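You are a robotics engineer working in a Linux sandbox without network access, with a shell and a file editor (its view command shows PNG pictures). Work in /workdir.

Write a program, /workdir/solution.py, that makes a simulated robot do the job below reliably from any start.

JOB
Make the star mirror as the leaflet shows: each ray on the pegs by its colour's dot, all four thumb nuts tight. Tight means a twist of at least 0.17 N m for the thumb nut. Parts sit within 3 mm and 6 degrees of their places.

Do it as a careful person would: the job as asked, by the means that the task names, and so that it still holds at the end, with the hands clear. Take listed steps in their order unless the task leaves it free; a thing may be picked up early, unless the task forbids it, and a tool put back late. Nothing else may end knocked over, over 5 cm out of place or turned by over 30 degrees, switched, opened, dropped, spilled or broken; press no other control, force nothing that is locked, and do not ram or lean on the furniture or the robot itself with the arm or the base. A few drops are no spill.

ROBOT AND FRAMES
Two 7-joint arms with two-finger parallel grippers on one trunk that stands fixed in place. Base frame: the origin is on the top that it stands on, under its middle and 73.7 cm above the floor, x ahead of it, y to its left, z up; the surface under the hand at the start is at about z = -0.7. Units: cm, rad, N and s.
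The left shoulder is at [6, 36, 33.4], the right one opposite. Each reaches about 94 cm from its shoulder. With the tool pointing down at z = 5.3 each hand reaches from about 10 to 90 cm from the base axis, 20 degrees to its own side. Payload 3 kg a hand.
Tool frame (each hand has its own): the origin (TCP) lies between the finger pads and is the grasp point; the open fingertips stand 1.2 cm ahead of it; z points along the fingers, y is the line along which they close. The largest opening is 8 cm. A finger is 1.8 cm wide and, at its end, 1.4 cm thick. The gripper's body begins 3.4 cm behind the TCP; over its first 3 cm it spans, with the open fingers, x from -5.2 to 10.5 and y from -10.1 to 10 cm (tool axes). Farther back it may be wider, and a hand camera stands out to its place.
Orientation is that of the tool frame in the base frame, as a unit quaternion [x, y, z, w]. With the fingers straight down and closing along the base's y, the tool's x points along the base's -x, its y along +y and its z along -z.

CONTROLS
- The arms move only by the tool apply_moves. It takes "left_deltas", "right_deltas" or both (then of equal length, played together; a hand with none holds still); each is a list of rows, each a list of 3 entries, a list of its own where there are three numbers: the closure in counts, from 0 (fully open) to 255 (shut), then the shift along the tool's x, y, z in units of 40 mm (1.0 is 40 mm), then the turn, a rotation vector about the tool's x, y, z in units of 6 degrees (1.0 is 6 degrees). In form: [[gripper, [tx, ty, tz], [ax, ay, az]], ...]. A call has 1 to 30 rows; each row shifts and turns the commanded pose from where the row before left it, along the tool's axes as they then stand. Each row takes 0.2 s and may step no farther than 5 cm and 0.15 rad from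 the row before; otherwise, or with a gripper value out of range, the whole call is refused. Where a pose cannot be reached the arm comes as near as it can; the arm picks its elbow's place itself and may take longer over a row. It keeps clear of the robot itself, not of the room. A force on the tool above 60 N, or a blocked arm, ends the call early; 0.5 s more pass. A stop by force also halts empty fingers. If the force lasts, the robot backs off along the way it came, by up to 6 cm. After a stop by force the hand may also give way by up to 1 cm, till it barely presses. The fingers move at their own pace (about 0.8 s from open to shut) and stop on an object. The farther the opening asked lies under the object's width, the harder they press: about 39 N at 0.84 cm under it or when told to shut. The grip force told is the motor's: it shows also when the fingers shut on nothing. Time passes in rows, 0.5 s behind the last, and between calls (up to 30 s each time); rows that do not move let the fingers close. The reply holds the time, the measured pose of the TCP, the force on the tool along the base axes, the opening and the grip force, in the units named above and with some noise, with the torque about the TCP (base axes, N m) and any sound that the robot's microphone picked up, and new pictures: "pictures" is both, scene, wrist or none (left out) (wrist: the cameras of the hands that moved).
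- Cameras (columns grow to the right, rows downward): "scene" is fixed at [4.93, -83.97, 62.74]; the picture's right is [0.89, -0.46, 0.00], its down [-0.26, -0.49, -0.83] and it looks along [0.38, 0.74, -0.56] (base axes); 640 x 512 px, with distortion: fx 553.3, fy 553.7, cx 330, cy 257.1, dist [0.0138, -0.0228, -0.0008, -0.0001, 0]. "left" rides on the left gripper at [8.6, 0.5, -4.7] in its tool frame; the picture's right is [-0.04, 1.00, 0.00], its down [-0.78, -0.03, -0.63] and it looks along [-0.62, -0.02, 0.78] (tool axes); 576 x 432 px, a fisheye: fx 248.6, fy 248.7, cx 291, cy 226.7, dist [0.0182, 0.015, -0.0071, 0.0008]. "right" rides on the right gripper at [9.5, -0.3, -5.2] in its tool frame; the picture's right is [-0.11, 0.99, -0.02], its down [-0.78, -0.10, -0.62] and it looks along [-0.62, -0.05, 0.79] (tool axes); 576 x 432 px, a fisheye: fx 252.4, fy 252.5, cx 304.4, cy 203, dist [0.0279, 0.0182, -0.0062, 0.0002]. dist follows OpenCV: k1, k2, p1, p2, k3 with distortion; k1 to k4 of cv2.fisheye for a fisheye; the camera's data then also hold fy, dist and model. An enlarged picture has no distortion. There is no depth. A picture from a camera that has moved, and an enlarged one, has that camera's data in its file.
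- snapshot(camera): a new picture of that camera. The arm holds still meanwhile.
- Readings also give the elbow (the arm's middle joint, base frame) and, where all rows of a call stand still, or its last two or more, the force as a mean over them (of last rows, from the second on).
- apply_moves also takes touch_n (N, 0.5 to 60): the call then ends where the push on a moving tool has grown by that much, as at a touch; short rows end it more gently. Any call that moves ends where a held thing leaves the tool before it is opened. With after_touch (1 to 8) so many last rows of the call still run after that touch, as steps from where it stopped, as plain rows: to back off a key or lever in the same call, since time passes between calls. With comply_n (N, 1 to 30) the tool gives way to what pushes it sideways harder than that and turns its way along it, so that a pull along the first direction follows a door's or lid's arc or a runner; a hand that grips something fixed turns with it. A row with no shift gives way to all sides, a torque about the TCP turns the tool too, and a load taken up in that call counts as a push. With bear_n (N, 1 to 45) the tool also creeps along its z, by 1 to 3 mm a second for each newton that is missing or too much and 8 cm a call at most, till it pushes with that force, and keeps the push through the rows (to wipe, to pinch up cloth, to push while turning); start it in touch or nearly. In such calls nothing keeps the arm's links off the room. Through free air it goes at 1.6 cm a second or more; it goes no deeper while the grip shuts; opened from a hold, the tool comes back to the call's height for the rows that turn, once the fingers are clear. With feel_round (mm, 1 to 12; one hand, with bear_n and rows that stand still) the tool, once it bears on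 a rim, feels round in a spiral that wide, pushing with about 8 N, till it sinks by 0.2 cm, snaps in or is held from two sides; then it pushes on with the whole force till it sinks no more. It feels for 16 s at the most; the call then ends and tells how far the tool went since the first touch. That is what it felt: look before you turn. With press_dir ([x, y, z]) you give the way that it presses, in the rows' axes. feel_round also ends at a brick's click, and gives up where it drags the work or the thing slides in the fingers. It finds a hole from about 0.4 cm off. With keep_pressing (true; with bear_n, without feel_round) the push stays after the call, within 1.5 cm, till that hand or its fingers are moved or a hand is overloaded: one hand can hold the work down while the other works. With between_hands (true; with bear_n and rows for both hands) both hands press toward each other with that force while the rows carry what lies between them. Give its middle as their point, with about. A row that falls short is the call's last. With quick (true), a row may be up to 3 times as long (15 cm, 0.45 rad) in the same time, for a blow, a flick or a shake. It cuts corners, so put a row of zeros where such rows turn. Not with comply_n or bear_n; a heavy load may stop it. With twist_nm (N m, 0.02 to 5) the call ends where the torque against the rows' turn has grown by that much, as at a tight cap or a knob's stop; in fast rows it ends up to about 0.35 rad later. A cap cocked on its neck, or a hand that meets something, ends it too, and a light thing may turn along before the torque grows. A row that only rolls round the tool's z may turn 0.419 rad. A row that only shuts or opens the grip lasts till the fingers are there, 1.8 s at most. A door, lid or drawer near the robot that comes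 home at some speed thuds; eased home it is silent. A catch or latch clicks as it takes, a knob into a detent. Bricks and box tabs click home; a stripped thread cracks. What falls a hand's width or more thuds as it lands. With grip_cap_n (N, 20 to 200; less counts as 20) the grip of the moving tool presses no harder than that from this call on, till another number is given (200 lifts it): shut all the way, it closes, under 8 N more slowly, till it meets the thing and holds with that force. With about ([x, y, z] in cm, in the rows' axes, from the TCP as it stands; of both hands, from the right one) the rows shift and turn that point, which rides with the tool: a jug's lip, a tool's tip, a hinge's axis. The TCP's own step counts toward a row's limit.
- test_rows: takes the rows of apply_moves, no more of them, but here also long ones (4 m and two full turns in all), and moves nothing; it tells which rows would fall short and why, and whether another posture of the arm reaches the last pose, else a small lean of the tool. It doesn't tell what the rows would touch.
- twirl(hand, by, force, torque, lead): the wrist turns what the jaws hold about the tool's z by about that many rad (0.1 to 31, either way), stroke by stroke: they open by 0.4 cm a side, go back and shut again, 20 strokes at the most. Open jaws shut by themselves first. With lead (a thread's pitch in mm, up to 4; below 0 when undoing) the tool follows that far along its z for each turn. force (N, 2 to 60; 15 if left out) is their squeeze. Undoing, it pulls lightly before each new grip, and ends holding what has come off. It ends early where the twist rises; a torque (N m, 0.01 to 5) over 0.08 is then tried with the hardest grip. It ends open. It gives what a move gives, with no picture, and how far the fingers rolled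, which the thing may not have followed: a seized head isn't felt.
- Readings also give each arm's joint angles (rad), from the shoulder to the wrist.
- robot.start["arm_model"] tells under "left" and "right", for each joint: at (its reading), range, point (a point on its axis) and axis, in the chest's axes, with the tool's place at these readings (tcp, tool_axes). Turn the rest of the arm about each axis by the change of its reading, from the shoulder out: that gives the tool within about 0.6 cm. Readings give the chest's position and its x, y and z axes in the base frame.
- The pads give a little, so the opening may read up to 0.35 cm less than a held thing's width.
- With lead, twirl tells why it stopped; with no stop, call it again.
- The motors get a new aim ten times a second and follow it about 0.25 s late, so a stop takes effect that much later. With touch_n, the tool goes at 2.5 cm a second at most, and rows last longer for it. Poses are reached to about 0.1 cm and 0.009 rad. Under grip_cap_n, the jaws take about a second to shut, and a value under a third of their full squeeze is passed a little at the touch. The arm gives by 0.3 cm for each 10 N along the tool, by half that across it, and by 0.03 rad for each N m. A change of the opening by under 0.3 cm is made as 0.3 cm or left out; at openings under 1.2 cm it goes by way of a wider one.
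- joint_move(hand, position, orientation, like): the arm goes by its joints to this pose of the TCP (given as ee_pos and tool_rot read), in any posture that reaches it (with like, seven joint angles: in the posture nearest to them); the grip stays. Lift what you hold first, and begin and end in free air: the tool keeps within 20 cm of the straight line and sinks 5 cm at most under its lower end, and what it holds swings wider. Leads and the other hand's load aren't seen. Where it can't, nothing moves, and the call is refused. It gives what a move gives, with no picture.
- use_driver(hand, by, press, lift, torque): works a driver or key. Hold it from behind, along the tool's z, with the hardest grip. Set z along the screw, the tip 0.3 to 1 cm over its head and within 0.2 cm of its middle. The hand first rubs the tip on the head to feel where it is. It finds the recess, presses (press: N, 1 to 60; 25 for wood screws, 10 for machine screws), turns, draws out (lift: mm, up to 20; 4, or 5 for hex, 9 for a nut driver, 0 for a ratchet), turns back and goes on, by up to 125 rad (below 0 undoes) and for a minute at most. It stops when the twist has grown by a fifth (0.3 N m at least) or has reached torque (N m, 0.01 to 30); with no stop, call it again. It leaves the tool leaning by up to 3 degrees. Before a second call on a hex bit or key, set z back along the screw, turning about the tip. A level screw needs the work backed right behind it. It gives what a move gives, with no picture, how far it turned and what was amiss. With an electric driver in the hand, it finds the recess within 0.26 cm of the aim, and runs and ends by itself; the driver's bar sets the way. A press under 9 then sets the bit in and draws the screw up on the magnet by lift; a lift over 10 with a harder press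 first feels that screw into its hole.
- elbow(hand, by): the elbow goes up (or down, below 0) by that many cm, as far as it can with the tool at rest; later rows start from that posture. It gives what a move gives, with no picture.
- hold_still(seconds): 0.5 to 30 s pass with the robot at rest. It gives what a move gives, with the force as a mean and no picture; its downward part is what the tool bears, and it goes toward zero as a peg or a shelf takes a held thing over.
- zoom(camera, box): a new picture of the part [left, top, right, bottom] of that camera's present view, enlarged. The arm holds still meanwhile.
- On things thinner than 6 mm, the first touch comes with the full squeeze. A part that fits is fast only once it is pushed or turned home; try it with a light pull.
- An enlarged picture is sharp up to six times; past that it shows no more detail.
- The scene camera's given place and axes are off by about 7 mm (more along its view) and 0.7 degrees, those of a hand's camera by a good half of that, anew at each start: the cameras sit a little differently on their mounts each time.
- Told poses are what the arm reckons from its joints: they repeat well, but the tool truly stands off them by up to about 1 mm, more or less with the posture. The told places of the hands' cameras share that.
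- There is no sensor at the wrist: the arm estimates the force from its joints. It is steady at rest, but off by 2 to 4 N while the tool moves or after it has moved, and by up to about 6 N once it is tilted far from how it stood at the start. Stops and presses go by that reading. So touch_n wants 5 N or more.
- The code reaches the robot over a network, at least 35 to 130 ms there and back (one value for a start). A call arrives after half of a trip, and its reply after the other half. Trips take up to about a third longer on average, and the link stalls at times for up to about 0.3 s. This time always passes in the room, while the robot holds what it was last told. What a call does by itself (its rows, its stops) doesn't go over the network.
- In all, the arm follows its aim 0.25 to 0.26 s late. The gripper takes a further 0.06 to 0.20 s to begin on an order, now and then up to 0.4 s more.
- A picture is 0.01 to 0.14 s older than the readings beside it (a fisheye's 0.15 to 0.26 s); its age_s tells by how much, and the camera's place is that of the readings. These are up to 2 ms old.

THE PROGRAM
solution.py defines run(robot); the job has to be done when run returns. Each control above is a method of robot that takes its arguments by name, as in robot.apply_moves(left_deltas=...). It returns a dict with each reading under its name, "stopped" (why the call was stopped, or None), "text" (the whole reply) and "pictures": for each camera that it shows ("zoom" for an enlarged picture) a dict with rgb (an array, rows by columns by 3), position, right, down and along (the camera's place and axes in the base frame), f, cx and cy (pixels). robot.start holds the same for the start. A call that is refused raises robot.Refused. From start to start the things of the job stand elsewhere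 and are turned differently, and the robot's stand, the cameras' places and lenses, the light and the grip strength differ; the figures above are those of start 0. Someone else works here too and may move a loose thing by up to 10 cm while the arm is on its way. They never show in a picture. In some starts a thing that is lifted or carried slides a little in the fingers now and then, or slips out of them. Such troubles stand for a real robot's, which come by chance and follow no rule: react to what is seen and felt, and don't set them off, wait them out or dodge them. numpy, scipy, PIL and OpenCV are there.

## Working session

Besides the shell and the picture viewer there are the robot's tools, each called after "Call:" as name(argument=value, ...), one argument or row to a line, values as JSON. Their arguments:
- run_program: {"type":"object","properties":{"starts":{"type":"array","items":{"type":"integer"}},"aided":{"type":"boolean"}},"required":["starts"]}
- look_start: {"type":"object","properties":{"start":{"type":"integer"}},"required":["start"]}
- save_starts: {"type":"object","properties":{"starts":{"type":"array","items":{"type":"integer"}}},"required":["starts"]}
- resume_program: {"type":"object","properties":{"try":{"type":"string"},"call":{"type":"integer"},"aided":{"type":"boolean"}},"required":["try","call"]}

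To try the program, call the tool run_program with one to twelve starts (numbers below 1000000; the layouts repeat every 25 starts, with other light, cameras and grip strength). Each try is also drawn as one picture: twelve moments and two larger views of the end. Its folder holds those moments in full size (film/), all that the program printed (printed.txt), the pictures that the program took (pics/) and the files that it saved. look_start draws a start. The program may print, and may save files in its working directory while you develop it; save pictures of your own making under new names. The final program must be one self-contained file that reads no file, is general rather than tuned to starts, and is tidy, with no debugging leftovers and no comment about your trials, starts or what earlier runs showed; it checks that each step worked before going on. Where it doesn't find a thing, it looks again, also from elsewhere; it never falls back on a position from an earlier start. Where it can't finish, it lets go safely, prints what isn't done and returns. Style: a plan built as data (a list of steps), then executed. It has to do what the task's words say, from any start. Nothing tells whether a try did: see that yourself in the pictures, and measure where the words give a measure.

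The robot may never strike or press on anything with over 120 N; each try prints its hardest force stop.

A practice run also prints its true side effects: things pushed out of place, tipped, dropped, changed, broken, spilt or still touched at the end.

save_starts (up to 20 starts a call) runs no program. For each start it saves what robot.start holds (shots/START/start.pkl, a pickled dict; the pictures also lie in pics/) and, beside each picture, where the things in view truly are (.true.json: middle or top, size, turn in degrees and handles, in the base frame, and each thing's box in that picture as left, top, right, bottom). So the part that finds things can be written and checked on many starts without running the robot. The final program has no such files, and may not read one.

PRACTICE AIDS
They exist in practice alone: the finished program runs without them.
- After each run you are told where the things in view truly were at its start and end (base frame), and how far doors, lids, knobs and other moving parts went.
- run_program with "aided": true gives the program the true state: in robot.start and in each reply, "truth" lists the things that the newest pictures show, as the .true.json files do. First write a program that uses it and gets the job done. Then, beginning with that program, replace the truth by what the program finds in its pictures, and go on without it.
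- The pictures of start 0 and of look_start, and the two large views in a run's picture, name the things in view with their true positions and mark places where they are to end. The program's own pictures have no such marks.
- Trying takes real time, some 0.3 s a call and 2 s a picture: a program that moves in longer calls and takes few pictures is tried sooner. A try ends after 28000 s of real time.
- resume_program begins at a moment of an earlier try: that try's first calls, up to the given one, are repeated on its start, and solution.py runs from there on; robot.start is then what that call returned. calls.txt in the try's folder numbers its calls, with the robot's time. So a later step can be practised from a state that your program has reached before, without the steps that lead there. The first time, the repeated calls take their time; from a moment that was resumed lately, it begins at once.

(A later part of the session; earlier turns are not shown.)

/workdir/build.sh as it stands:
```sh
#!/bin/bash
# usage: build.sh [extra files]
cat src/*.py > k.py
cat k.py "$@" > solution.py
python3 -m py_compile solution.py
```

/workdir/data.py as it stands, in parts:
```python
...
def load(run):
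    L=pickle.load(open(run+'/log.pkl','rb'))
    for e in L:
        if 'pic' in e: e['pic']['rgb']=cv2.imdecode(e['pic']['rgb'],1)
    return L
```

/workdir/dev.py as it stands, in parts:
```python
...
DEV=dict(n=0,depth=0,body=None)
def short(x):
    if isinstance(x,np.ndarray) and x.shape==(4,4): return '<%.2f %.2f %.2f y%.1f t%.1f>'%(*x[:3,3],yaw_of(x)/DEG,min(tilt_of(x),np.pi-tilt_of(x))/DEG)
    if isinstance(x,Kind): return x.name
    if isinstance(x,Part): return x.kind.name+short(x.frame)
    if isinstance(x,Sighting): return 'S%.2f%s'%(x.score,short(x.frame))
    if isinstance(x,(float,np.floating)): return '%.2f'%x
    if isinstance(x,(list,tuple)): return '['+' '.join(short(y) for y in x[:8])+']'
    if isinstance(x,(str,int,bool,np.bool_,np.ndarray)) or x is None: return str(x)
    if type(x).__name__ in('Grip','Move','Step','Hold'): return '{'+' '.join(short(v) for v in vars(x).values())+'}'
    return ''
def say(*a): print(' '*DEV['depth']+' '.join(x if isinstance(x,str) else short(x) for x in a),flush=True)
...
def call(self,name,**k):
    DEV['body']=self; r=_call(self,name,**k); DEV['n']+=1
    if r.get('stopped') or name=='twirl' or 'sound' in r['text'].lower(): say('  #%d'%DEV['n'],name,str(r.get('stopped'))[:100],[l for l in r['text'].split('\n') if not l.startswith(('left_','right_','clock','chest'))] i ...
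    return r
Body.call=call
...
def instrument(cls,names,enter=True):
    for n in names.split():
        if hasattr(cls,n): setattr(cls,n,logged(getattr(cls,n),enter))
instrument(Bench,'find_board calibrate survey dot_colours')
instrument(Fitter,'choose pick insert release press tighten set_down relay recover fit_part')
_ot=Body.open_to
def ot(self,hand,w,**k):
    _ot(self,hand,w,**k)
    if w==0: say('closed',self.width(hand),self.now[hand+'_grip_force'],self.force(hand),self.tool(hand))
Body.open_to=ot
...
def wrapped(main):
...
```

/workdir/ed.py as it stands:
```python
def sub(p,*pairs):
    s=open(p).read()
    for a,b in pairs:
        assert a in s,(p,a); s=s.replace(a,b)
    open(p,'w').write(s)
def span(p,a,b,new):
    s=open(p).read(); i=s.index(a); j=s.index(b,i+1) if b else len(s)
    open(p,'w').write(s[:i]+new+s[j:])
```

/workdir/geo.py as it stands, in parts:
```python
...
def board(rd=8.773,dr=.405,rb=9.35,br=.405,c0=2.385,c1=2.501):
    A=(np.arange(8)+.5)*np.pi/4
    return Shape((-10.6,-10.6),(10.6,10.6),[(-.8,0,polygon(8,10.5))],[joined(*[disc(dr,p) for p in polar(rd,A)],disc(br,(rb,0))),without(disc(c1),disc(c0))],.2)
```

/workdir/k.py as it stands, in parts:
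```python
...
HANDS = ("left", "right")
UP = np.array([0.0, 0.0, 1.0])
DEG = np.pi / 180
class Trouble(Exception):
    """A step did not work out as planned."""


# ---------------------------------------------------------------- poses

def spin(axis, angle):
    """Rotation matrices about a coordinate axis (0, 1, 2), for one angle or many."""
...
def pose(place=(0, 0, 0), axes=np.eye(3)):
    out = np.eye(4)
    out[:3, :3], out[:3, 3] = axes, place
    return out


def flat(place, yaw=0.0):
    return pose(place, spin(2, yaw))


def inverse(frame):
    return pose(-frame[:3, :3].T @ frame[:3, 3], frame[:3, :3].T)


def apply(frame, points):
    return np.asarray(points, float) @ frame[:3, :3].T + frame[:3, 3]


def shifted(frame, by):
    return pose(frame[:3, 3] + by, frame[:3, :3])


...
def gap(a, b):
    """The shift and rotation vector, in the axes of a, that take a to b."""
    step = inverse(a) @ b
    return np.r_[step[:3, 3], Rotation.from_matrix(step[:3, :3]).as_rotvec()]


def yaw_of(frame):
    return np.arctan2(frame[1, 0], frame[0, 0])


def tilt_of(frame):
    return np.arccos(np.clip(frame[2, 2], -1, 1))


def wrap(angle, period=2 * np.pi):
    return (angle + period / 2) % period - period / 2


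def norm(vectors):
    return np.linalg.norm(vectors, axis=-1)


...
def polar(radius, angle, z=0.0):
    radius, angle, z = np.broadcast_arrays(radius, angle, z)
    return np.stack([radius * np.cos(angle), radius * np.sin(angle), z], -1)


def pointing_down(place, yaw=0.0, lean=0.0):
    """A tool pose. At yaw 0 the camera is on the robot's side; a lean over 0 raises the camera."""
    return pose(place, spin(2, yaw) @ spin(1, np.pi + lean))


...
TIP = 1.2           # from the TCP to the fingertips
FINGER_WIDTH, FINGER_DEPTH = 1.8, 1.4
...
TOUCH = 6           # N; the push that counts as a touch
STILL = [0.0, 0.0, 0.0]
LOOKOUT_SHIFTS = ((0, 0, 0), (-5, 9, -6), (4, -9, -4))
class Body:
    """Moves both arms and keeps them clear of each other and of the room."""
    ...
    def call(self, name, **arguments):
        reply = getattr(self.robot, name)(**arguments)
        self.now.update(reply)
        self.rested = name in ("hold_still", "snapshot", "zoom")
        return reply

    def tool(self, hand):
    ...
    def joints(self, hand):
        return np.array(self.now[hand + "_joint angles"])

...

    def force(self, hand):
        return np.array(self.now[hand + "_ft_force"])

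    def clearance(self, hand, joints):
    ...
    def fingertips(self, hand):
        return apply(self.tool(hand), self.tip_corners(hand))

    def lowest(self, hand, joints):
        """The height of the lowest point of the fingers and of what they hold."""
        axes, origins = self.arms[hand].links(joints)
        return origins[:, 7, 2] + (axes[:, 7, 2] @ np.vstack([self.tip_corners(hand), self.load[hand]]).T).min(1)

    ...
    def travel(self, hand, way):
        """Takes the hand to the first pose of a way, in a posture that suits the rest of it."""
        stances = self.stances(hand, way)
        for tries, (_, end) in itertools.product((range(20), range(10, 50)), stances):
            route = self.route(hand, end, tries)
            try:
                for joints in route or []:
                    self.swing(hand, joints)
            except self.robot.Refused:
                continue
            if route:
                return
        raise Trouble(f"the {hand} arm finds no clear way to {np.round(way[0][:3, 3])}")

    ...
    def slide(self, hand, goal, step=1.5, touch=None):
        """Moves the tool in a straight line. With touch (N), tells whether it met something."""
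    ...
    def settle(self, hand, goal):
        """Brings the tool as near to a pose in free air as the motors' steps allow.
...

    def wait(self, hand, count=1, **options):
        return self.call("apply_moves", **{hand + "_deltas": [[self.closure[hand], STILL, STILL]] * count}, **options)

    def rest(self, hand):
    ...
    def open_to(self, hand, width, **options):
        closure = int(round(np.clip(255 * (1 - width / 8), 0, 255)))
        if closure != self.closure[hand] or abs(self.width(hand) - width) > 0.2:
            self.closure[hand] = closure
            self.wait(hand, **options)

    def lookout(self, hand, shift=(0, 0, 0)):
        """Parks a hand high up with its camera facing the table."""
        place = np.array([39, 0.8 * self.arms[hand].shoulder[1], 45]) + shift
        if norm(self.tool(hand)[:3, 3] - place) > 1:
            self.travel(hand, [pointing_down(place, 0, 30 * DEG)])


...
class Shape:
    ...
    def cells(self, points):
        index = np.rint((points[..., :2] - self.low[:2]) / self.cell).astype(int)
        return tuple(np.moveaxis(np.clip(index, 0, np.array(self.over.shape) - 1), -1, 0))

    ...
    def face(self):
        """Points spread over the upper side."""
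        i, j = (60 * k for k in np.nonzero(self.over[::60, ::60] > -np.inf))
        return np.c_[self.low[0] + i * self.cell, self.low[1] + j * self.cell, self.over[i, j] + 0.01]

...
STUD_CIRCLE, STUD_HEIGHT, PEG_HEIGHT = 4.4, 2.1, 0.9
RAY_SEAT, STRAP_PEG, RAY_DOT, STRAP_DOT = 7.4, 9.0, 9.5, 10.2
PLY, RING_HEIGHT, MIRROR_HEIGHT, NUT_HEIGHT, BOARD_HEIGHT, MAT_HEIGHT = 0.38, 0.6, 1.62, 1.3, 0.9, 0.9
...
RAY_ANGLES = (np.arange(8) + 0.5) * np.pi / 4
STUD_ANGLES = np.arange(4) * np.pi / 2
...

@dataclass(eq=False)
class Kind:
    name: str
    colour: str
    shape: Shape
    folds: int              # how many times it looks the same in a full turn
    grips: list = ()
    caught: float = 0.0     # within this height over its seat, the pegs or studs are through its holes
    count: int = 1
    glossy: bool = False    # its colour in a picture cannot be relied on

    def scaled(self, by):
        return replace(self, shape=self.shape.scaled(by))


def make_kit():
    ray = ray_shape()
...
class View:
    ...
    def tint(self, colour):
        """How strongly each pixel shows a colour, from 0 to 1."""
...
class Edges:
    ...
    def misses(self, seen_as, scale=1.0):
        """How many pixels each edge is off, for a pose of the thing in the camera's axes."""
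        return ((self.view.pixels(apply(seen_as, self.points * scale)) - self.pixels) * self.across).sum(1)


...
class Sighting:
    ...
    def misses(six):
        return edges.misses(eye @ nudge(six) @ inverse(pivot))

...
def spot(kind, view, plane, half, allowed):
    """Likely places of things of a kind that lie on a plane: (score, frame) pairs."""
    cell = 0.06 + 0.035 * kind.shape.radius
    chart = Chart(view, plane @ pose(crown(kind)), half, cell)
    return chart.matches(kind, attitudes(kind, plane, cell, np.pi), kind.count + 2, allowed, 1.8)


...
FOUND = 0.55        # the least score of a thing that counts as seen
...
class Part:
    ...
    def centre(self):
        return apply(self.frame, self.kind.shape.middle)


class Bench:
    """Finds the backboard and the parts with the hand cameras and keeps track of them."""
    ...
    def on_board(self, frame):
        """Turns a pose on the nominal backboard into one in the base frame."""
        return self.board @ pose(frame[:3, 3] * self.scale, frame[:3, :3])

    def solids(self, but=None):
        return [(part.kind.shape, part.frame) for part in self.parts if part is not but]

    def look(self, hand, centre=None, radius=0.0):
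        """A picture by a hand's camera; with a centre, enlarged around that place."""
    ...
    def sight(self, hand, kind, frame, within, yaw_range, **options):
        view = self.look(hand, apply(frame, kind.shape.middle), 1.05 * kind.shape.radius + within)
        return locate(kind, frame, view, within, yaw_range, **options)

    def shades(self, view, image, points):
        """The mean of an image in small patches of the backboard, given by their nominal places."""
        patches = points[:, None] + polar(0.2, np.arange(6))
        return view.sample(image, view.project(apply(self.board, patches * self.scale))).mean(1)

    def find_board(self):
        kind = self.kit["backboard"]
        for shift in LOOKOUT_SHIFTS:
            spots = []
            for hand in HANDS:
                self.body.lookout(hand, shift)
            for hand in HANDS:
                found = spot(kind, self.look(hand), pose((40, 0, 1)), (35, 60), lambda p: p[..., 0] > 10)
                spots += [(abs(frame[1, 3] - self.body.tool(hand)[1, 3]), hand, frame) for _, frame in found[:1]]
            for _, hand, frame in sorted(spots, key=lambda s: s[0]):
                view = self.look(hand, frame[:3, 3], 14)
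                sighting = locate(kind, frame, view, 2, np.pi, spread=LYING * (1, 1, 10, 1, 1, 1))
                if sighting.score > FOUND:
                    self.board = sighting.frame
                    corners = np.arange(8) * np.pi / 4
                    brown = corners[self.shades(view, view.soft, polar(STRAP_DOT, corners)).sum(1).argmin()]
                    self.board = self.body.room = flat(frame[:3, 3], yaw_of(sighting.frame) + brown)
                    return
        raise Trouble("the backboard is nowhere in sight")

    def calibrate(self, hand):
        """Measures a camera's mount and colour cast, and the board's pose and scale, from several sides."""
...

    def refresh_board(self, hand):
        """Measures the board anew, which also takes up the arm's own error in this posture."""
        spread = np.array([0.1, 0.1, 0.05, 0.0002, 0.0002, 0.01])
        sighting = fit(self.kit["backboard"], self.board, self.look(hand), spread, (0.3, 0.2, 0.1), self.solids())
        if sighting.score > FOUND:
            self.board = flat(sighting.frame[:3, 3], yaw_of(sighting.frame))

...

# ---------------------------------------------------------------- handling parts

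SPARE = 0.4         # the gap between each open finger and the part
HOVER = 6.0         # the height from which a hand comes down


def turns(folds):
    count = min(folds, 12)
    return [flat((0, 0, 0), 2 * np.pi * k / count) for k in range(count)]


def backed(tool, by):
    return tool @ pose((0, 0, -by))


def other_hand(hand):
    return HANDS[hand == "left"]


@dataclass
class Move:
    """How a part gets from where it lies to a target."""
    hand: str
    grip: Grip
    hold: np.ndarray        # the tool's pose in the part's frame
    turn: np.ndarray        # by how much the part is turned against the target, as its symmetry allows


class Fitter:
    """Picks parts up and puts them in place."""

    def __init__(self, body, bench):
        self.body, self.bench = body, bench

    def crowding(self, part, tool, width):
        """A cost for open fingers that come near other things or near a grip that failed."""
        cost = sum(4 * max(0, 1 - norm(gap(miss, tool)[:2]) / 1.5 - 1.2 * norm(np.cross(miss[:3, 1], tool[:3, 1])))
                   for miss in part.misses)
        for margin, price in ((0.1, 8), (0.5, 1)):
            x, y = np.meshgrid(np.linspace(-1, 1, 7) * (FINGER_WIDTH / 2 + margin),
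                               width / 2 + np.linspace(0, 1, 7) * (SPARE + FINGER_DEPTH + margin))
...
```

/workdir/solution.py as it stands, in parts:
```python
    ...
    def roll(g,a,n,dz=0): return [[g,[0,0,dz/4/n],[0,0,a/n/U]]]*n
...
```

```bash
cd /workdir && cp -r src src_bak1 && cat > /tmp/e.py <<'EOF'
import sys; sys.path.insert(0,'/workdir')
from ed import *
sub('src/a_head.py',('''    """A step did not work out as planned."""
''','''    """A step did not work out as planned."""


class Refusal(Trouble):
    """The robot refused a call, and nothing moved."""
'''))
sub('src/c_body.py',('''        reply = getattr(self.robot, name)(**arguments)
''','''        try:
            reply = getattr(self.robot, name)(**arguments)
        except self.robot.Refused as refusal:
            raise Refusal(str(refusal)) from refusal
'''),('''            except self.robot.Refused:
                continue''','''            except Refusal:
                continue'''),
('''    def force(self, hand):
        return np.array(self.now[hand + "_ft_force"])
''','''    def twist(self, hand):
        return self.now[hand + "_moment"][2]
'''),
('''    def wait(self, hand, count=1, **options):
        return self.call("apply_moves", **{hand + "_deltas": [[self.closure[hand], STILL, STILL]] * count}, **options)
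''','''    def roll(self, hand, angle):
        """Turns the tool about its own axis."""
        count = int(abs(angle) / 0.4) + 1
        row = [self.closure[hand], STILL, [0.0, 0.0, angle / count / (6 * DEG)]]
        stopped = self.call("apply_moves", **{hand + "_deltas": [row] * count})["stopped"]
        self.aim[hand] = self.aim[hand] @ flat((0, 0, 0), angle)
        if stopped or norm(gap(self.aim[hand], self.tool(hand))[3:]) > 0.1:
            self.aim[hand] = self.tool(hand)
            raise Trouble(stopped or f"the {hand} wrist can turn no farther")

    def wait(self, hand, **options):
        self.call("apply_moves", **{hand + "_deltas": [[self.closure[hand], STILL, STILL]]}, **options)
'''))
span('src/c_body.py','    def lookout(',None,'''    def park(self, shift=(0, 0, 0)):
        """Takes both hands high up, the lower one first, with their cameras facing the table."""
        for hand in sorted(HANDS, key=lambda hand: self.tool(hand)[2, 3]):
            place = np.array([39, 0.8 * self.arms[hand].shoulder[1], 45]) + shift
            if norm(self.tool(hand)[:3, 3] - place) > 1:
                self.travel(hand, [pointing_down(place, 0, 30 * DEG)])

    def rise(self, hand, height):
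        """Lifts the fingers and their load straight up to a height, if they are under it."""
        lack = height - self.lowest(hand, self.joints(hand))[0]
        if lack > 0.3:
            self.slide(hand, shifted(self.aim[hand], lack * UP))


''')
sub('src/h_bench.py',('''@dataclass(eq=False)
class Part:
    kind: Kind
    frame: np.ndarray
    seat: np.ndarray = None                         # its pose on the backboard, once it is fitted
''','''@dataclass(eq=False)
class Seat:
    """Where a part belongs, on the nominal backboard."""
    kind: str
    frame: np.ndarray
    folds: int = 1          # in how many ways the hand may be turned there
    floor: float = -0.1     # the fingertips go no lower than this
    proud: float = 0.0      # the part stands this much higher until it is screwed down


@dataclass(eq=False)
class Part:
    kind: Kind
    frame: np.ndarray
    seat: Seat = None                               # set once the part is seen to lie there
'''),('''            spots = []
            for hand in HANDS:
                self.body.lookout(hand, shift)
''','''            self.body.park(shift)
            spots = []
'''))
span('src/h_bench.py','    def refresh_board(',None,'''    def measure(self):
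        """Finds the backboard and calibrates both cameras on it, the nearer one last."""
        body = self.body
        for hand in HANDS:
            body.open_to(hand, 8)
            body.rise(hand, 35)
        self.find_board()
        for hand in sorted(HANDS, key=lambda hand: hand == self.near_hand()):
            body.park()
            self.calibrate(hand)

    def near_hand(self):
        return HANDS[int(self.body.room[1, 3] < 0)]

    def refresh_board(self, hand):
        """Measures the board anew, which also takes up the arm's own error in this posture."""
        kind, view = self.kit["backboard"], self.look(hand)
        spread = np.array([0.1, 0.1, 0.05, 0.0002, 0.0002, 0.01])
        sightings = [fit(kind, self.board @ flat((0, 0, 0), yaw), view, spread, reaches, self.solids())
                     for yaw, reaches in ((0, (0.3, 0.2, 0.1)), (0, (0.8, 0.5, 0.3, 0.2, 0.1)))]
        sighting = max(sightings, key=lambda s: s.score)
        if sighting.score > FOUND:
            self.move_board(flat(sighting.frame[:3, 3], yaw_of(sighting.frame)))

    def move_board(self, frame):
        for part in self.parts:
            if part.seat:
                part.frame = frame @ inverse(self.board) @ part.frame
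        self.board = frame

    def overlook(self):
        """Brings a camera to where it sees all of the backboard, and tells whose it is."""
        body, hand = self.body, self.near_hand()
        tool = pointing_down(body.room[:3, 3] + (3, 0, 16), 0, 20 * DEG)
        if norm(gap(tool, body.tool(hand))) > 0.5:
            body.park()
            body.open_to(hand, 8)
            body.travel(hand, [tool])
            self.refresh_board(hand)
        return hand

    def dot_colours(self):
        view = self.look(self.overlook(), self.board[:3, 3], 11)
        pink, teal = (self.shades(view, view.tint(colour), polar(RAY_DOT, RAY_ANGLES)) for colour in ("pink", "teal"))
        if (pink > teal).sum() != 4:
            raise Trouble("the colours of the dots are not clear")
        return ["pink" if more else "teal" for more in pink > teal]

    def revisit(self, hand, part, within, yaw_range):
        """Looks at a part again and tells how far it has moved; forgets it if it is not there."""
        sighting = self.sight(hand, part.kind, part.frame, within, yaw_range, tilts=(0.3,), others=self.solids(but=part))
        if sighting.score < FOUND:
            self.parts.remove(part)
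            raise Trouble(f"the {part.kind.name} is not seen where it was expected")
        moved, part.frame = norm(sighting.frame[:3, 3] - part.frame[:3, 3]), sighting.frame
        return moved

    def offsets(self, part, seat):
        """How far a part is off a seat: sideways, by its turn (at its rim), and upward (at its highest)."""
        off, radius = inverse(self.on_board(seat.frame)) @ part.frame, part.kind.shape.radius
        return np.array([norm(off[:2, 3]), radius * abs(wrap(yaw_of(off), 2 * np.pi / part.kind.folds)),
                         off[2, 3] + radius * tilt_of(off)])

    def knows(self, kind, frame):
        """Whether a known part of that kind already fills the place."""
        points = apply(frame, kind.shape.face())
        return any((kind.shape.over[kind.shape.cells(apply(inverse(part.frame), points))] > 0).mean() > 0.5
                   or norm((part.centre - apply(frame, kind.shape.middle))[:2]) < 1
                   for part in self.parts if part.kind is kind)

    def lacking(self, kinds):
        return [kind for kind in kinds if sum(part.kind is kind for part in self.parts) < kind.count]

    def survey(self, kinds):
        """Looks over the table, from several places if need be, for the parts not yet known."""
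        places = [(0, -25, -0.8), (0, 25, -0.8), (0, 0, 0.4), (0, -45, -0.8), (0, 45, -0.8)]
        tiles = apply(self.board, places + [(-20, y, -1.5) for y in (-25, 25, -45, 45, 0)])

        def allowed(points):
            return apply(inverse(self.board), points)[..., 0] < 24

        for shift, crosswise, tile in itertools.product(LOOKOUT_SHIFTS, (False, True), tiles):
            if not self.lacking(kinds):
                return
            hand = HANDS[int((tile[1] < 0) != crosswise)]
            self.body.park(shift)
            self.body.open_to(hand, 8)
            view = self.look(hand, tile, 19)
            for kind in self.lacking(kinds):
                for score, frame in spot(kind, view, flat(tile, yaw_of(self.board)), 20, allowed):
                    if score > 0.26 and self.lacking([kind]) and not self.knows(kind, frame):
                        sighting = self.sight(hand, kind, frame, 1.2, 0.2 * kind.folds, tilts=(0.3, 0.6))
                        if sighting.score > FOUND and not self.knows(kind, sighting.frame):
                            self.parts.append(Part(kind, sighting.frame))


''')
open('src/i_work.py','w').write('''# ---------------------------------------------------------------- handling parts

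SPARE = 0.4                             # the gap between each open finger and the part
HOVER = 6.0                             # the height from which a hand comes down
LEANS = np.array([0, 10, -10, 20, 30]) * DEG
SEATED = np.array([0.25, 0.45, 0.25])   # the largest offsets of a part that lies on its seat
PITCH = 0.08                            # of the studs' thread
TIGHT, AMPLE = 0.17, 0.33               # N m: the twist asked for, and one that is surely over it


def turns(folds):
    count = min(folds, 12)
    return [flat((0, 0, 0), 2 * np.pi * k / count) for k in range(count)]


def backed(tool, by):
    return tool @ pose((0, 0, -by))


def way_down(tool):
    return [shifted(tool, HOVER * UP), tool]


@dataclass
class Move:
    """How a part gets from where it lies to its seat."""
    part: Part
    hand: str
    grip: Grip
    hold: np.ndarray        # the tool's pose in the part's frame
    turn: np.ndarray        # by how much the part is turned against the seat, as its symmetry allows


class Fitter:
    """Carries out the steps of the plan."""

    def __init__(self, body, bench):
        self.body, self.bench = body, bench
        self.carrying = None

    def crowding(self, part, tool, width):
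        """A cost for open fingers that are not level, or come near other things or a grip that failed."""
        cost = 15 * abs(tool[2, 1])
        for miss in part.misses:
            cost += 4 * max(0, 1 - norm(gap(miss, tool)[:2]) / 1.5 - 1.2 * norm(np.cross(miss[:3, 1], tool[:3, 1])))
        for margin, price in ((0.1, 8), (0.5, 1)):
            x, y = np.meshgrid(np.linspace(-1, 1, 7) * (FINGER_WIDTH / 2 + margin),
                               width / 2 + np.linspace(0, 1, 7) * (SPARE + FINGER_DEPTH + margin))
            tips = apply(tool, [np.stack([x, side * y, TIP + 0 * x], -1) for side in (-1, 1)])
            for shape, frame in self.bench.solids(but=part):
                points = apply(inverse(frame), tips)
                cost += price * (shape.over[shape.cells(points)] > points[..., 2]).any()
        return cost

    def effort(self, hand, way):
        stances = self.body.stances(hand, way, 1)
        return stances[0][0] if stances else np.inf

    def choose(self, part, seat):
        """The best hand and grip for taking a part to a seat, or None."""
        scale, target, best = self.bench.scale, self.bench.on_board(seat.frame), (np.inf, None)
        hands = sorted(HANDS, key=lambda hand: norm(part.centre - self.body.arms[hand].shoulder))
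        for lean, hand, grip in itertools.product(LEANS, hands, part.kind.grips):
            cost, hold = grip.cost + 12 * abs(lean) + 1.5 * hands.index(hand), grip.tool(scale, lean)
            if cost >= best[0]:
                continue
            picks = []
            for turn in turns(part.kind.folds):
                tool = part.frame @ turn @ hold
                picks.append((self.crowding(part, tool, grip.width * scale)
                              + self.effort(hand, [backed(tool, HOVER), tool]), turn))
            pick_cost, pick = min(picks, key=lambda p: p[0])
            if cost + pick_cost >= best[0]:
                continue
            put_cost, put = min(((self.effort(hand, way_down(target @ turn @ hold)), turn)
                                 for turn in turns(seat.folds)), key=lambda p: p[0])
            if cost + pick_cost + put_cost < best[0]:
                best = cost + pick_cost + put_cost, Move(part, hand, grip, pick @ hold, put @ inverse(pick))
        return best[1]

    def pick(self, move):
        body, bench, part, hand = self.body, self.bench, move.part, move.hand
        width = move.grip.width * bench.scale
        body.open_to(hand, width + 2 * SPARE)
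        body.travel(hand, [backed(part.frame @ move.hold, height) for height in (HOVER, 0)])
        bench.revisit(hand, part, 1.2, 0.15)
        low = part.kind.shape.high[2] - move.grip.place[2] + 1.0
        for _ in range(3):
            body.settle(hand, backed(part.frame @ move.hold, low))
            if bench.revisit(hand, part, 0.6, 0) < 0.15:
                break
        tool = part.frame @ move.hold
        part.misses.append(tool)
        body.slide(hand, backed(body.settle(hand, backed(tool, low)), -low), 0.2, TOUCH)
        if -gap(tool, body.tool(hand))[2] > (move.grip.highest - move.grip.place[2]) * bench.scale:
            raise Trouble(f"a finger met something beside the {part.kind.name}")
        body.open_to(hand, 0, grip_cap_n=200)
        if abs(body.width(hand) - width + 0.1) > 0.3:
            raise Trouble(f"the fingers did not close on the {part.kind.name}")
        self.carry(move)
        body.slide(hand, shifted(body.aim[hand], (HOVER - 0.5) * UP), 1.0)

    def carry(self, move):
        self.carrying = move
        self.body.load[move.hand] = apply(inverse(move.hold), move.part.kind.shape.points[::10])

    def check_hold(self, move):
        """Measures how the part sits in the fingers now."""
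        body, hand, kind = self.body, move.hand, move.part.kind
        if body.width(hand) < 0.2:
            raise Trouble(f"the {kind.name} slipped out of the fingers")
        sighting = self.bench.sight(hand, kind, body.tool(hand) @ inverse(move.hold), 0.8, 0.2, tilts=(0.3, 0.6))
        if sighting.score < FOUND:
            raise Trouble(f"the {kind.name} does not sit in the fingers as it should")
        move.hold = inverse(sighting.frame) @ body.tool(hand)
        self.carry(move)

    def insert(self, move, seat):
        """Lowers a held part until the pegs or studs are through its holes."""
        body, bench, hand = self.body, self.bench, move.hand

        def goal():
            return bench.on_board(seat.frame) @ move.turn @ move.hold

        self.check_hold(move)
        body.travel(hand, way_down(goal()))
        caught = move.part.kind.caught * bench.scale
        for _ in range(3):
            bench.refresh_board(hand)
            body.settle(hand, shifted(goal(), (caught + 1.8) * UP))
            self.check_hold(move)
            aim = body.settle(hand, shifted(goal(), (caught + 1.8) * UP))
            room = body.fingertips(hand)[:, 2].min() - bench.board[2, 3] - seat.floor * bench.scale
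            body.slide(hand, shifted(aim, -min(caught + 1.85, room) * UP), 0.15, TOUCH)
            if body.tool(hand)[2, 3] - goal()[2, 3] < caught:
                return
            body.slide(hand, shifted(goal(), HOVER * UP), 1.0)
        raise Trouble(f"the {move.part.kind.name} does not go onto its seat")

    def release(self, hand):
        """Opens the fingers a little, if they are shut, and lifts them clear of the work."""
        body = self.body
        if body.closure[hand] == 255:
            body.open_to(hand, body.width(hand) + 0.6)
        body.load[hand] = np.zeros((0, 3))
        body.rise(hand, self.bench.board[2, 3] + HOVER + 0.5)

    def confirm(self, hand, part, seat):
        """Looks at a part on the backboard and notes whether it lies on the seat."""
        self.bench.revisit(hand, part, 1.0, 0.1 * part.kind.folds)
        part.seat = seat if (self.bench.offsets(part, seat) < SEATED + (0, 0, seat.proud)).all() else None
        return part.seat is seat

    def filled(self, seat):
        """Whether a part lies on the seat; looks if one is known to be near it."""
        bench = self.bench
        bench.survey([bench.kit[seat.kind]])
        return any(self.confirm(bench.overlook(), part, seat) for part in list(bench.parts)
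                   if part.kind.name == seat.kind and bench.offsets(part, seat)[0] < 1)

    def check(self, seat):
        if not self.filled(seat):
            raise Trouble(f"the {seat.kind} is not on its seat")

    def fit(self, seat):
        """Puts a part on the seat, unless one lies there. The part found last is taken first."""
        bench = self.bench
        if self.filled(seat):
            return
        self.body.park()
        loose = [part for part in reversed(bench.parts) if part.kind.name == seat.kind and not part.seat]
        move = next(filter(None, (self.choose(part, seat) for part in loose)), None)
        if not move:
            bench.parts = [part for part in bench.parts if part not in loose]
            raise Trouble(f"no {seat.kind} is seen within reach")
        self.pick(move)
        self.insert(move, seat)
        self.carrying = None
        move.part.frame = shifted(bench.on_board(seat.frame) @ move.turn, seat.proud * UP)
        self.release(move.hand)
        if not self.confirm(move.hand, move.part, seat):
            raise Trouble(f"the {seat.kind} did not settle on its seat")

    def straddle(self, nut, seat):
        """Sets the open fingers of the better placed hand around a nut on its stud."""
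        body, bench = self.body, self.bench

        def way(yaw):
            tool = pointing_down((*nut.centre[:2], bench.board[2, 3] + seat.floor * bench.scale + TIP), yaw)
            return way_down(tool) + [tool @ flat((0, 0, 0), roll) for roll in np.linspace(-0.5, np.pi + 0.5, 6)]

        body.park()
        hand, yaw = min(itertools.product(HANDS, np.arange(12) * np.pi / 6),
                        key=lambda option: self.effort(option[0], way(option[1])))
        body.open_to(hand, 2 * (nut.kind.shape.radius + SPARE))
        body.travel(hand, way(yaw))
        bench.refresh_board(hand)
        body.slide(hand, backed(way(yaw)[1], 2))
        bench.revisit(hand, nut, 0.6, np.pi)
        body.slide(hand, backed(body.settle(hand, backed(way(yaw)[1], 2)), -2), 0.2, 2 * TOUCH)
        if norm(gap(way(yaw)[1], body.tool(hand))[:3]) > 0.25:
            raise Trouble("a finger met something beside the nut")
        return hand

    def wrench(self, hand):
        """Turns a nut by up to half a turn with the full grip, and tells whether it came tight.

        One reading of the twist is too noisy to go by. So it takes two ample ones in a row,
        or one over the mark while the nut's corners pry the slipping fingers apart.
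        """
        body, opening = self.body, self.body.width(hand)
        body.open_to(hand, 0, grip_cap_n=200)
        widths, twists, tight = [body.width(hand)], [0.0], False
        while len(widths) <= 18 and not tight:
            body.roll(hand, 10 * DEG)
            widths.append(body.width(hand))
            twists.append(body.twist(hand))
            tight = min(twists[-2:]) > AMPLE or (widths[-1] - min(widths) > 0.08 and max(twists[-3:]) > TIGHT)
        body.open_to(hand, opening)
        body.roll(hand, -10 * DEG * (len(widths) - 1))
        return tight

    def tighten(self, seat):
        """Runs a nut down its stud with a light grip, then turns it tight."""
        body, bench = self.body, self.bench
        if not any(part.seat is seat for part in bench.parts):
            self.fit(seat)
        nut = next(part for part in bench.parts if part.seat is seat)
        hand = self.straddle(nut, seat)
        opening = body.width(hand)
        for _ in range(int(2 * (nut.frame - bench.on_board(seat.frame))[2, 3] / PITCH)):
            body.open_to(hand, 0, grip_cap_n=20)
            body.roll(hand, np.pi)
            body.open_to(hand, opening)
            body.roll(hand, -np.pi)
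        tight = any(self.wrench(hand) for _ in range(4))
        self.release(hand)
        bench.refresh_board(hand)
        bench.revisit(hand, nut, 0.8, np.pi)
        if not tight or (bench.offsets(nut, seat) > SEATED).any():
            raise Trouble("the nut is not down tight on the ring")

    def recover(self):
        """Puts back what a hand still holds, and takes both hands clear of the work."""
        body, bench, move = self.body, self.bench, self.carrying
        if move:
            if body.width(move.hand) > 0.2:
                body.rise(move.hand, bench.board[2, 3] + HOVER - 2)
                body.travel(move.hand, way_down(move.part.misses[-1]))
                body.slide(move.hand, move.part.misses[-1], 0.3, TOUCH)
            self.carrying = None
            bench.parts.remove(move.part)
        for hand in HANDS:
            self.release(hand)


''')
open('src/j_plan.py','w').write('''# ---------------------------------------------------------------- the job

@dataclass
class Step:
    action: str             # the name of a method of Fitter
    seat: Seat
    attempts: int = 8

    def __str__(self):
        x, y = self.seat.frame[:2, 3]
        where = f" at {np.arctan2(y, x) / DEG % 360:g} degrees from the brown dot" if x or y else ""
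        return f"{self.action} the {self.seat.kind}{where}"


def make_plan(colours):
    """The leaflet's steps: every other ray, the rays between them, strap, mirror, ring and nuts."""
    loose = [Seat(colours[k] + " ray", flat(polar(RAY_SEAT, RAY_ANGLES[k]), RAY_ANGLES[k]))
             for k in (0, 2, 4, 6, 1, 3, 5, 7)]
    loose += [Seat("hanger strap", flat((STRAP_PEG, 0, 0))), Seat("mirror", flat((0, 0, 0), np.pi / 4), 4, 0.0)]
    over_mirror = MIRROR_HEIGHT + 0.12
    ring = Seat("clamp ring", flat((0, 0, PLY)), 4, over_mirror)
    nuts = [Seat("thumb nut", flat(polar(STUD_CIRCLE, STUD_ANGLES[k], PLY + RING_HEIGHT)), 12, over_mirror, 0.6)
            for k in (0, 2, 1, 3)]
    plan = [Step("fit", seat) for seat in loose]
    plan += [Step("fit", seat) for seat in loose]
    plan += [Step("fit", ring)]
    plan += [Step(action, seat) for seat in nuts for action in ("fit", "tighten")]
    return plan + [Step("check", seat, 2) for seat in [*loose, ring, *nuts]]


def attempt(action, attempts, recover=None):
    """Runs an action until it works, with a recovery after each trouble."""
    for left in reversed(range(attempts)):
        try:
            return action()
        except Trouble as trouble:
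            print(f"Trouble: {trouble}")
            if recover:
                attempt(recover, 3)
            if not left:
                raise


def run(robot):
    body = Body(robot)
    bench = Bench(body)
    fitter = Fitter(body, bench)
    plan = ["everything"]
    try:
        attempt(bench.measure, 3)
        plan = make_plan(attempt(bench.dot_colours, 3))
        attempt(lambda: bench.survey([kind for kind in bench.kit.values() if kind.grips]), 3)
        while plan:
            step = plan[0]
            attempt(lambda: getattr(fitter, step.action)(step.seat), step.attempts, fitter.recover)
            plan.pop(0)
        print("The star mirror is assembled and its four nuts are tight.")
    except Trouble:
        print("Not done:", *plan, sep="\\n  ")
    try:
        attempt(body.park, 3)
    except Trouble:
        print("The hands are lifted off the work, but not parked.")
''')
sub('dev.py',("instrument(Fitter,'choose pick insert release press tighten set_down relay recover fit_part')",
"""instrument(Fitter,'fit check pick insert press tighten straddle set_down relay recover')
instrument(Fitter,'choose confirm wrench',False)
_of=Bench.offsets
def of(self,part,seat):
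    r=_of(self,part,seat)
    if sys._getframe(1).f_code.co_name in('confirm','tighten'): say('offsets',r)
    return r
Bench.offsets=of
_wr=Fitter.wrench
def wr(self,hand):
    DEV['tw']=[]; r=_wr(self,hand); say('twists',' '.join(DEV['tw'])); return r
Fitter.wrench=wr
_tw=Body.twist
def tw(self,hand):
    r=_tw(self,hand); DEV['tw'].append('%.2f/%.2f'%(r,self.width(hand))); return r
Body.twist=tw
Body.force=lambda s,h:np.array(s.now[h+'_ft_force'])"""),
("self.force(hand),self.tool(hand))","self.force(hand),self.tool(hand),self.joints(hand)[::2])"),
("""    if type(x).__name__ in('Grip','Move','Step','Hold'): return '{'+' '.join(short(v) for v in vars(x).values())+'}'""",
"""    if isinstance(x,Move): return '{%s %s %s}'%(x.hand,short(x.part),short(x.hold))
    if isinstance(x,Seat): return str(Step('',x))[5:].replace(' degrees from the brown dot','')"""),
("""    if r.get('stopped') or name=='twirl' or 'sound' in r['text'].lower(): say('  #%d'%DEV['n'],name,str(r.get('stopped'))[:100],[l for l in r['text'].split('\\n') if not l.startswith(('left_','right_','clock','chest'))] if name=='twirl' or 'sound' in r['text'].lower() else '',""",
"""    odd=[l[:200] for l in r['text'].split('\\n') if l and not l.startswith(('left_','right_','clock','chest','head pan','left joints','right joints','stopped')) and name not in('zoom','snapshot')]
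    if r.get('stopped') or odd: say('  #%d'%DEV['n'],name,str(r.get('stopped'))[:100],'ODD '+' | '.join(odd) if odd else '',"""))
open('x2.py','w').write('run=wrapped(run)\n')
EOF
python3 /tmp/e.py && ./build.sh dev.py x2.py && python3 -m pyflakes solution.py 2>/dev/null; grep -n "lookout\|other_hand" k.py; nproc
```

```text
2
```

```bash
cd /workdir && python3 - <<'EOF'
from ed import *
sub('src/h_bench.py',('''            body.open_to(hand, 8)
            body.rise(hand, 35)
''','''            body.rise(hand, 35 if self.board is None else 8)
            body.open_to(hand, 8)
'''))
EOF
./build.sh dev.py x2.py
```

```text
(no output)
```

Call:
run_program(
  starts=[50,30,35,27],
)

```text
start 50: the program ran to its end; ended at 457 s after 399 calls; force stops 0; side effects: none; picture: runs/015_start50/film.png
truly, at the start (base frame, cm): forked ray middle [28.1, 21.5, 1.1], turned 15.0 degrees; forked ray middle [31.0, -22.4, 1.1], turned -166.0 degrees; forked ray middle [45.6, -29.4, 1.1], turned 16.0 degrees; forked ray middle [44.6, -21.1, 1.1], turned -1.0 degrees; forked ray middle [28.0, 14.0, 1.1], turned 10.0 degrees; forked ray middle [41.9, 22.5, 1.1], turned 15.0 degrees; forked ray middle [42.8, 14.8, 1.1], turned 170.0 degrees; forked ray middle [31.9, -29.9, 1.1], turned -174.0 degrees; hanger strap middle [41.4, 31.8, 1.1], turned 68.0 degrees; round mirror middle [27.0, -41.5, 0.9], turned -39.0 degrees; clamp ring middle [46.4, -38.0, 1.2], turned -102.0 degrees; thumb nut middle [31.5, 30.2, 0.8], turned -47.0 degrees; thumb nut middle [28.6, 39.1, -0.1], turned 166.0 degrees; leaflet middle [64.8, -1.3, 13.5], turned -87.0 degrees; eight-sided backboard middle [36.8, -3.8, 1.6], turned -86.0 degrees; mirror kit board middle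 [36.8, -3.8, 0.2], turned -86.0 degrees
truly, at the end (base frame, cm): forked ray middle [28.2, 21.6, 1.1], turned 15.0 degrees; forked ray middle [31.0, -22.4, 1.1], turned -166.0 degrees; forked ray middle [45.6, -29.4, 1.1], turned 16.0 degrees; forked ray middle [44.6, -21.1, 1.1], turned -1.0 degrees; forked ray middle [43.9, -0.2, 1.2], turned 26.0 degrees; forked ray middle [41.9, 22.5, 1.1], turned 15.0 degrees; forked ray middle [33.2, 3.4, 1.2], turned 117.0 degrees; forked ray middle [31.9, -29.9, 1.1], turned -174.0 degrees; hanger strap middle [41.4, 31.8, 1.1], turned 68.0 degrees; round mirror middle [27.0, -41.5, 0.9], turned -39.0 degrees; clamp ring middle [46.4, -38.0, 1.2], turned -102.0 degrees; thumb nut middle [10.0, 25.3, -0.1], turned 132.0 degrees; thumb nut middle [24.6, 34.9, 0.8], turned -161.0 degrees; thumb nut middle [31.5, 30.2, 0.8], turned -47.0 degrees; thumb nut middle [28.6, 39.1, -0.1], turned 166.0 degrees

start 30: the program ran to its end; ended at 646 s after 544 calls; force stops 0; side effects: none; picture: runs/015_start30/film.png
truly, at the start (base frame, cm): forked ray middle [42.3, -14.5, 1.0], turned 1.0 degrees; forked ray middle [27.0, 21.8, 1.0], turned 179.0 degrees; forked ray middle [40.5, 30.4, 1.0], turned 178.0 degrees; forked ray middle [27.0, 29.4, 1.0], turned 172.0 degrees; forked ray middle [28.2, -23.4, 1.0], turned 3.0 degrees; forked ray middle [28.7, -14.9, 1.0], turned 2.0 degrees; forked ray middle [40.5, 22.1, 1.0], turned 6.0 degrees; forked ray middle [42.7, -22.3, 1.0], turned -176.0 degrees; hanger strap middle [39.8, 39.2, 1.0], turned -81.0 degrees; round mirror middle [28.5, -35.0, 0.8], turned -3.0 degrees; clamp ring middle [43.5, -31.4, 1.1], turned -61.0 degrees; thumb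 nut middle [19.9, 38.1, 0.7], turned -117.0 degrees; thumb nut middle [22.2, 43.4, 0.7], turned 148.0 degrees; thumb nut middle [27.7, 34.0, 0.7], turned 176.0 degrees; thumb nut middle [32.7, 48.6, -0.2], turned 150.0 degrees; leaflet middle [62.9, 7.1, 12.5], turned -89.0 degrees
truly, at the end (base frame, cm): forked ray middle [27.5, -0.2, 1.1], turned -154.0 degrees; forked ray middle [37.2, 10.9, 1.5], turned 72.0 degrees; forked ray middle [31.1, 10.6, 1.4], turned 116.0 degrees; forked ray middle [27.1, 5.9, 1.2], turned 161.0 degrees; forked ray middle [38.2, -3.8, 1.4], turned -64.0 degrees; forked ray middle [32.1, -4.2, 1.2], turned -109.0 degrees; forked ray middle [41.9, 6.9, 1.6], turned 28.0 degrees; forked ray middle [42.3, 0.7, 1.5], turned -19.0 degrees; hanger strap middle [43.0, 3.9, 1.6], turned -86.0 degrees; round mirror middle [34.7, 3.3, 1.9], turned 74.0 degrees; clamp ring middle [34.7, 3.4, 1.8], turned 4.0 degrees; thumb nut middle [19.9, 38.1, 0.7], turned -117.0 degrees; thumb nut middle [22.2, 43.4, 0.7], turned 148.0 degrees; thumb nut middle [27.7, 34.0, 0.7], turned 176.0 degrees; thumb nut middle [32.7, 48.6, -0.2], turned 150.0 degrees

start 35: the program ran to its end; ended at 141 s after 135 calls; force stops 0; side effects: sm ray5 is still touched; picture: runs/015_start35/film.png
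truly, at the start (base frame, cm): forked ray middle [28.3, -3.4, 1.2], turned -176.0 degrees; forked ray middle [37.8, 43.7, 1.2], turned 10.0 degrees; forked ray middle [27.1, 5.3, 1.2], turned -178.0 degrees; forked ray middle [42.3, 6.2, 1.2], turned -168.0 degrees; forked ray middle [23.8, 41.6, 1.2], turned 15.0 degrees; forked ray middle [37.4, 51.7, 1.2], turned 12.0 degrees; forked ray middle [23.0, 49.9, 1.2], turned -173.0 degrees; forked ray middle [42.6, -2.1, 1.2], turned 13.0 degrees; hanger strap middle [37.2, 60.9, 1.2], turned -105.0 degrees; round mirror middle [20.8, -18.5, 0.8], turned 36.0 degrees; clamp ring middle [44.1, -11.1, 1.3], turned -83.0 degrees; thumb nut middle [17.7, 58.3, 0.8], turned -176.0 degrees; thumb nut middle [14.9, 60.7, 0.8], turned -8.0 degrees; thumb nut middle [23.6, 58.9, 0.8], turned -1.0 degrees; thumb nut middle [31.6, 67.2, 0.1], turned 104.0 degrees; leaflet middle [59.3, 27.0, 12.9], turned -84.0 degrees
truly, at the end (base frame, cm): forked ray middle [28.3, -3.4, 1.2], turned -176.0 degrees; forked ray middle [37.8, 43.7, 1.2], turned 10.0 degrees; forked ray middle [27.1, 5.3, 1.2], turned -178.0 degrees; forked ray middle [42.3, 6.2, 1.2], turned -168.0 degrees; forked ray middle [23.8, 41.6, 6.7], turned 15.0 degrees; forked ray middle [37.4, 51.7, 1.2], turned 12.0 degrees; forked ray middle [23.0, 49.9, 1.2], turned -173.0 degrees; forked ray middle [42.6, -2.1, 1.2], turned 13.0 degrees; hanger strap middle [37.2, 60.9, 1.2], turned -105.0 degrees; round mirror middle [20.8, -18.5, 0.8], turned 36.0 degrees; clamp ring middle [44.1, -11.1, 1.3], turned -83.0 degrees; thumb nut middle [17.7, 58.3, 0.8], turned -176.0 degrees; thumb nut middle [14.9, 60.7, 0.8], turned -8.0 degrees; thumb nut middle [23.6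, 58.9, 0.8], turned -1.0 degrees; thumb nut middle [31.6, 67.2, 0.1], turned 104.0 degrees; eight-sided backboard middle [32.8, 24.2, 1.6], turned -84.0 degrees

start 27: the program ran to its end; ended at 890 s after 727 calls; force stops 0; side effects: none; picture: runs/015_start27/film.png
truly, at the start (base frame, cm): forked ray middle [30.7, 25.6, 1.2], turned 7.0 degrees; forked ray middle [40.9, -29.9, 1.2], turned 169.0 degrees; forked ray middle [27.0, -20.5, 1.2], turned -9.0 degrees; forked ray middle [45.3, 24.6, 1.2], turned -23.0 degrees; forked ray middle [41.5, -21.5, 1.2], turned 3.0 degrees; forked ray middle [29.6, 17.2, 1.2], turned -4.0 degrees; forked ray middle [26.8, -28.7, 1.2], turned -174.0 degrees; forked ray middle [44.0, 15.9, 1.2], turned -14.0 degrees; hanger strap middle [46.0, 33.6, 1.2], turned 101.0 degrees; round mirror middle [28.8, -43.7, 1.0], turned -169.0 degrees; clamp ring middle [40.7, -39.1, 1.3], turned -87.0 degrees; thumb nut middle [24.9, 32.4, 0.9], turned -162.0 degrees; thumb nut middle [29.0, 38.6, 0.9], turned -180.0 degrees; thumb nut middle [33.0, 34.0, 0.9], turned 108.0 degrees; thumb nut middle [41.8, 39.4, 0.9], turned -170.0 degrees; leaflet middle [63.4, -5.6, 13.2], turned -93.0 degrees
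truly, at the end (base frame, cm): forked ray middle [43.7, 0.4, 1.3], turned 19.0 degrees; forked ray middle [43.3, -6.1, 1.3], turned -26.0 degrees; forked ray middle [33.1, 5.6, 1.3], turned 109.0 degrees; forked ray middle [39.4, 5.1, 1.3], turned 65.0 degrees; forked ray middle [28.0, -5.1, 1.3], turned -161.0 degrees; forked ray middle [32.1, -9.9, 1.3], turned -116.0 degrees; forked ray middle [38.4, -10.2, 1.3], turned -71.0 degrees; forked ray middle [28.4, 1.3, 1.3], turned 154.0 degrees; hanger strap middle [44.4, -3.0, 1.3], turned -94.0 degrees; round mirror middle [29.7, -37.3, 1.0], turned -173.0 degrees; clamp ring middle [40.7, -39.1, 1.3], turned -87.0 degrees; thumb nut middle [24.9, 32.4, 0.9], turned -162.0 degrees; thumb nut middle [29.0, 38.6, 0.9], turned -180.0 degrees; thumb nut middle [33.0, 34.0, 0.9], turned 108.0 degrees; thumb nut middle [41.8, 39.4, 0.9], turned -170.0 degrees
```

```bash
cd /workdir; for s in 50 30 35 27; do echo == $s; grep -c . runs/015_start$s/log.txt; grep -n "^ *Trouble\|ODD\|FAILED\|END\|Traceb" runs/015_start$s/log.txt | cut -c1-200 | head -24; done
```

```text
== 50
229
67:  board [0. 0. 0. 0.] FAILED
83:Trouble: the left arm finds no clear way to [31. -7.  8.]
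98:Trouble: the left arm finds no clear way to [31. -7.  8.]
112:Trouble: the left arm finds no clear way to [30. -7.  8.]
126:Trouble: the left arm finds no clear way to [30. -7.  8.]
140:Trouble: the left arm finds no clear way to [31. -7.  8.]
155:Trouble: the left arm finds no clear way to [30. -7.  8.]
170:Trouble: the left arm finds no clear way to [30. -7.  8.]
184:Trouble: the left arm finds no clear way to [30. -7.  8.]
229:END 459.1758029460907 457.1
== 30
396
65:  board [0. 0. 0. 0.] FAILED
152:  board [0. 0. 0. 0.] FAILED
257:Trouble: the thumb nut is not seen where it was expected
280:Trouble: a finger met something beside the thumb nut
289:Trouble: the thumb nut is not seen where it was expected
311:Trouble: a finger met something beside the thumb nut
320:Trouble: the thumb nut is not seen where it was expected
338:Trouble: the thumb nut is not seen where it was expected
358:Trouble: the left arm fell short of [46.1  6.   1.7]
361:Trouble: the left arm fell short of [46.5  5.7  9.7]
370:Trouble: the thumb nut is not seen where it was expected
396:END 727.9956748485565 646.2
== 35
112
53:Trouble: the left arm finds no clear way to [39. 28.  8.]
56:Trouble: the left arm finds no clear way to [23. 41.  8.]
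59:Trouble: the left arm finds no clear way to [23. 41.  8.]
62:Trouble: the left arm finds no clear way to [23. 41.  8.]
108:Trouble: the left arm finds no clear way to [39. 29. 45.]
109:Trouble: the left arm finds no clear way to [39. 29. 45.]
110:Trouble: the left arm finds no clear way to [39. 29. 45.]
112:END 127.69858956336975 138.1
== 27
403
67:  board [0. 0. 0. 0.] FAILED
70:  board [0. 0. 0. 0.] FAILED
73:  board [0. 0. 0. 0.] FAILED
78:Trouble: the teal ray does not go onto its seat
90:  board [0. 0. 0. 0.] FAILED
93:  board [0. 0. 0. 0.] FAILED
96:  board [0. 0. 0. 0.] FAILED
101:Trouble: the teal ray does not go onto its seat
113:  board [0. 0. 0. 0.] FAILED
116:  board [0. 0. 0. 0.] FAILED
165:Trouble: the pink ray does not sit in the fingers as it should
181:Trouble: the pink ray does not sit in the fingers as it should
222:  board [0. 0. 0. 0.] FAILED
236:  board [0. 0. 0. 0.] FAILED
267:Trouble: the right arm finds no clear way to [36. -2.  9.]
281:Trouble: the right arm finds no clear way to [36. -2.  9.]
296:Trouble: the right arm finds no clear way to [36. -2.  9.]
311:Trouble: the right arm finds no clear way to [36. -3.  9.]
325:Trouble: the right arm finds no clear way to [36. -3.  9.]
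340:Trouble: the right arm finds no clear way to [36. -2.  9.]
351:Trouble: the mirror is not seen where it was expected
365:Trouble: the right arm finds no clear way to [36. -3.  9.]
403:END 910.8309853076935 890.4
```

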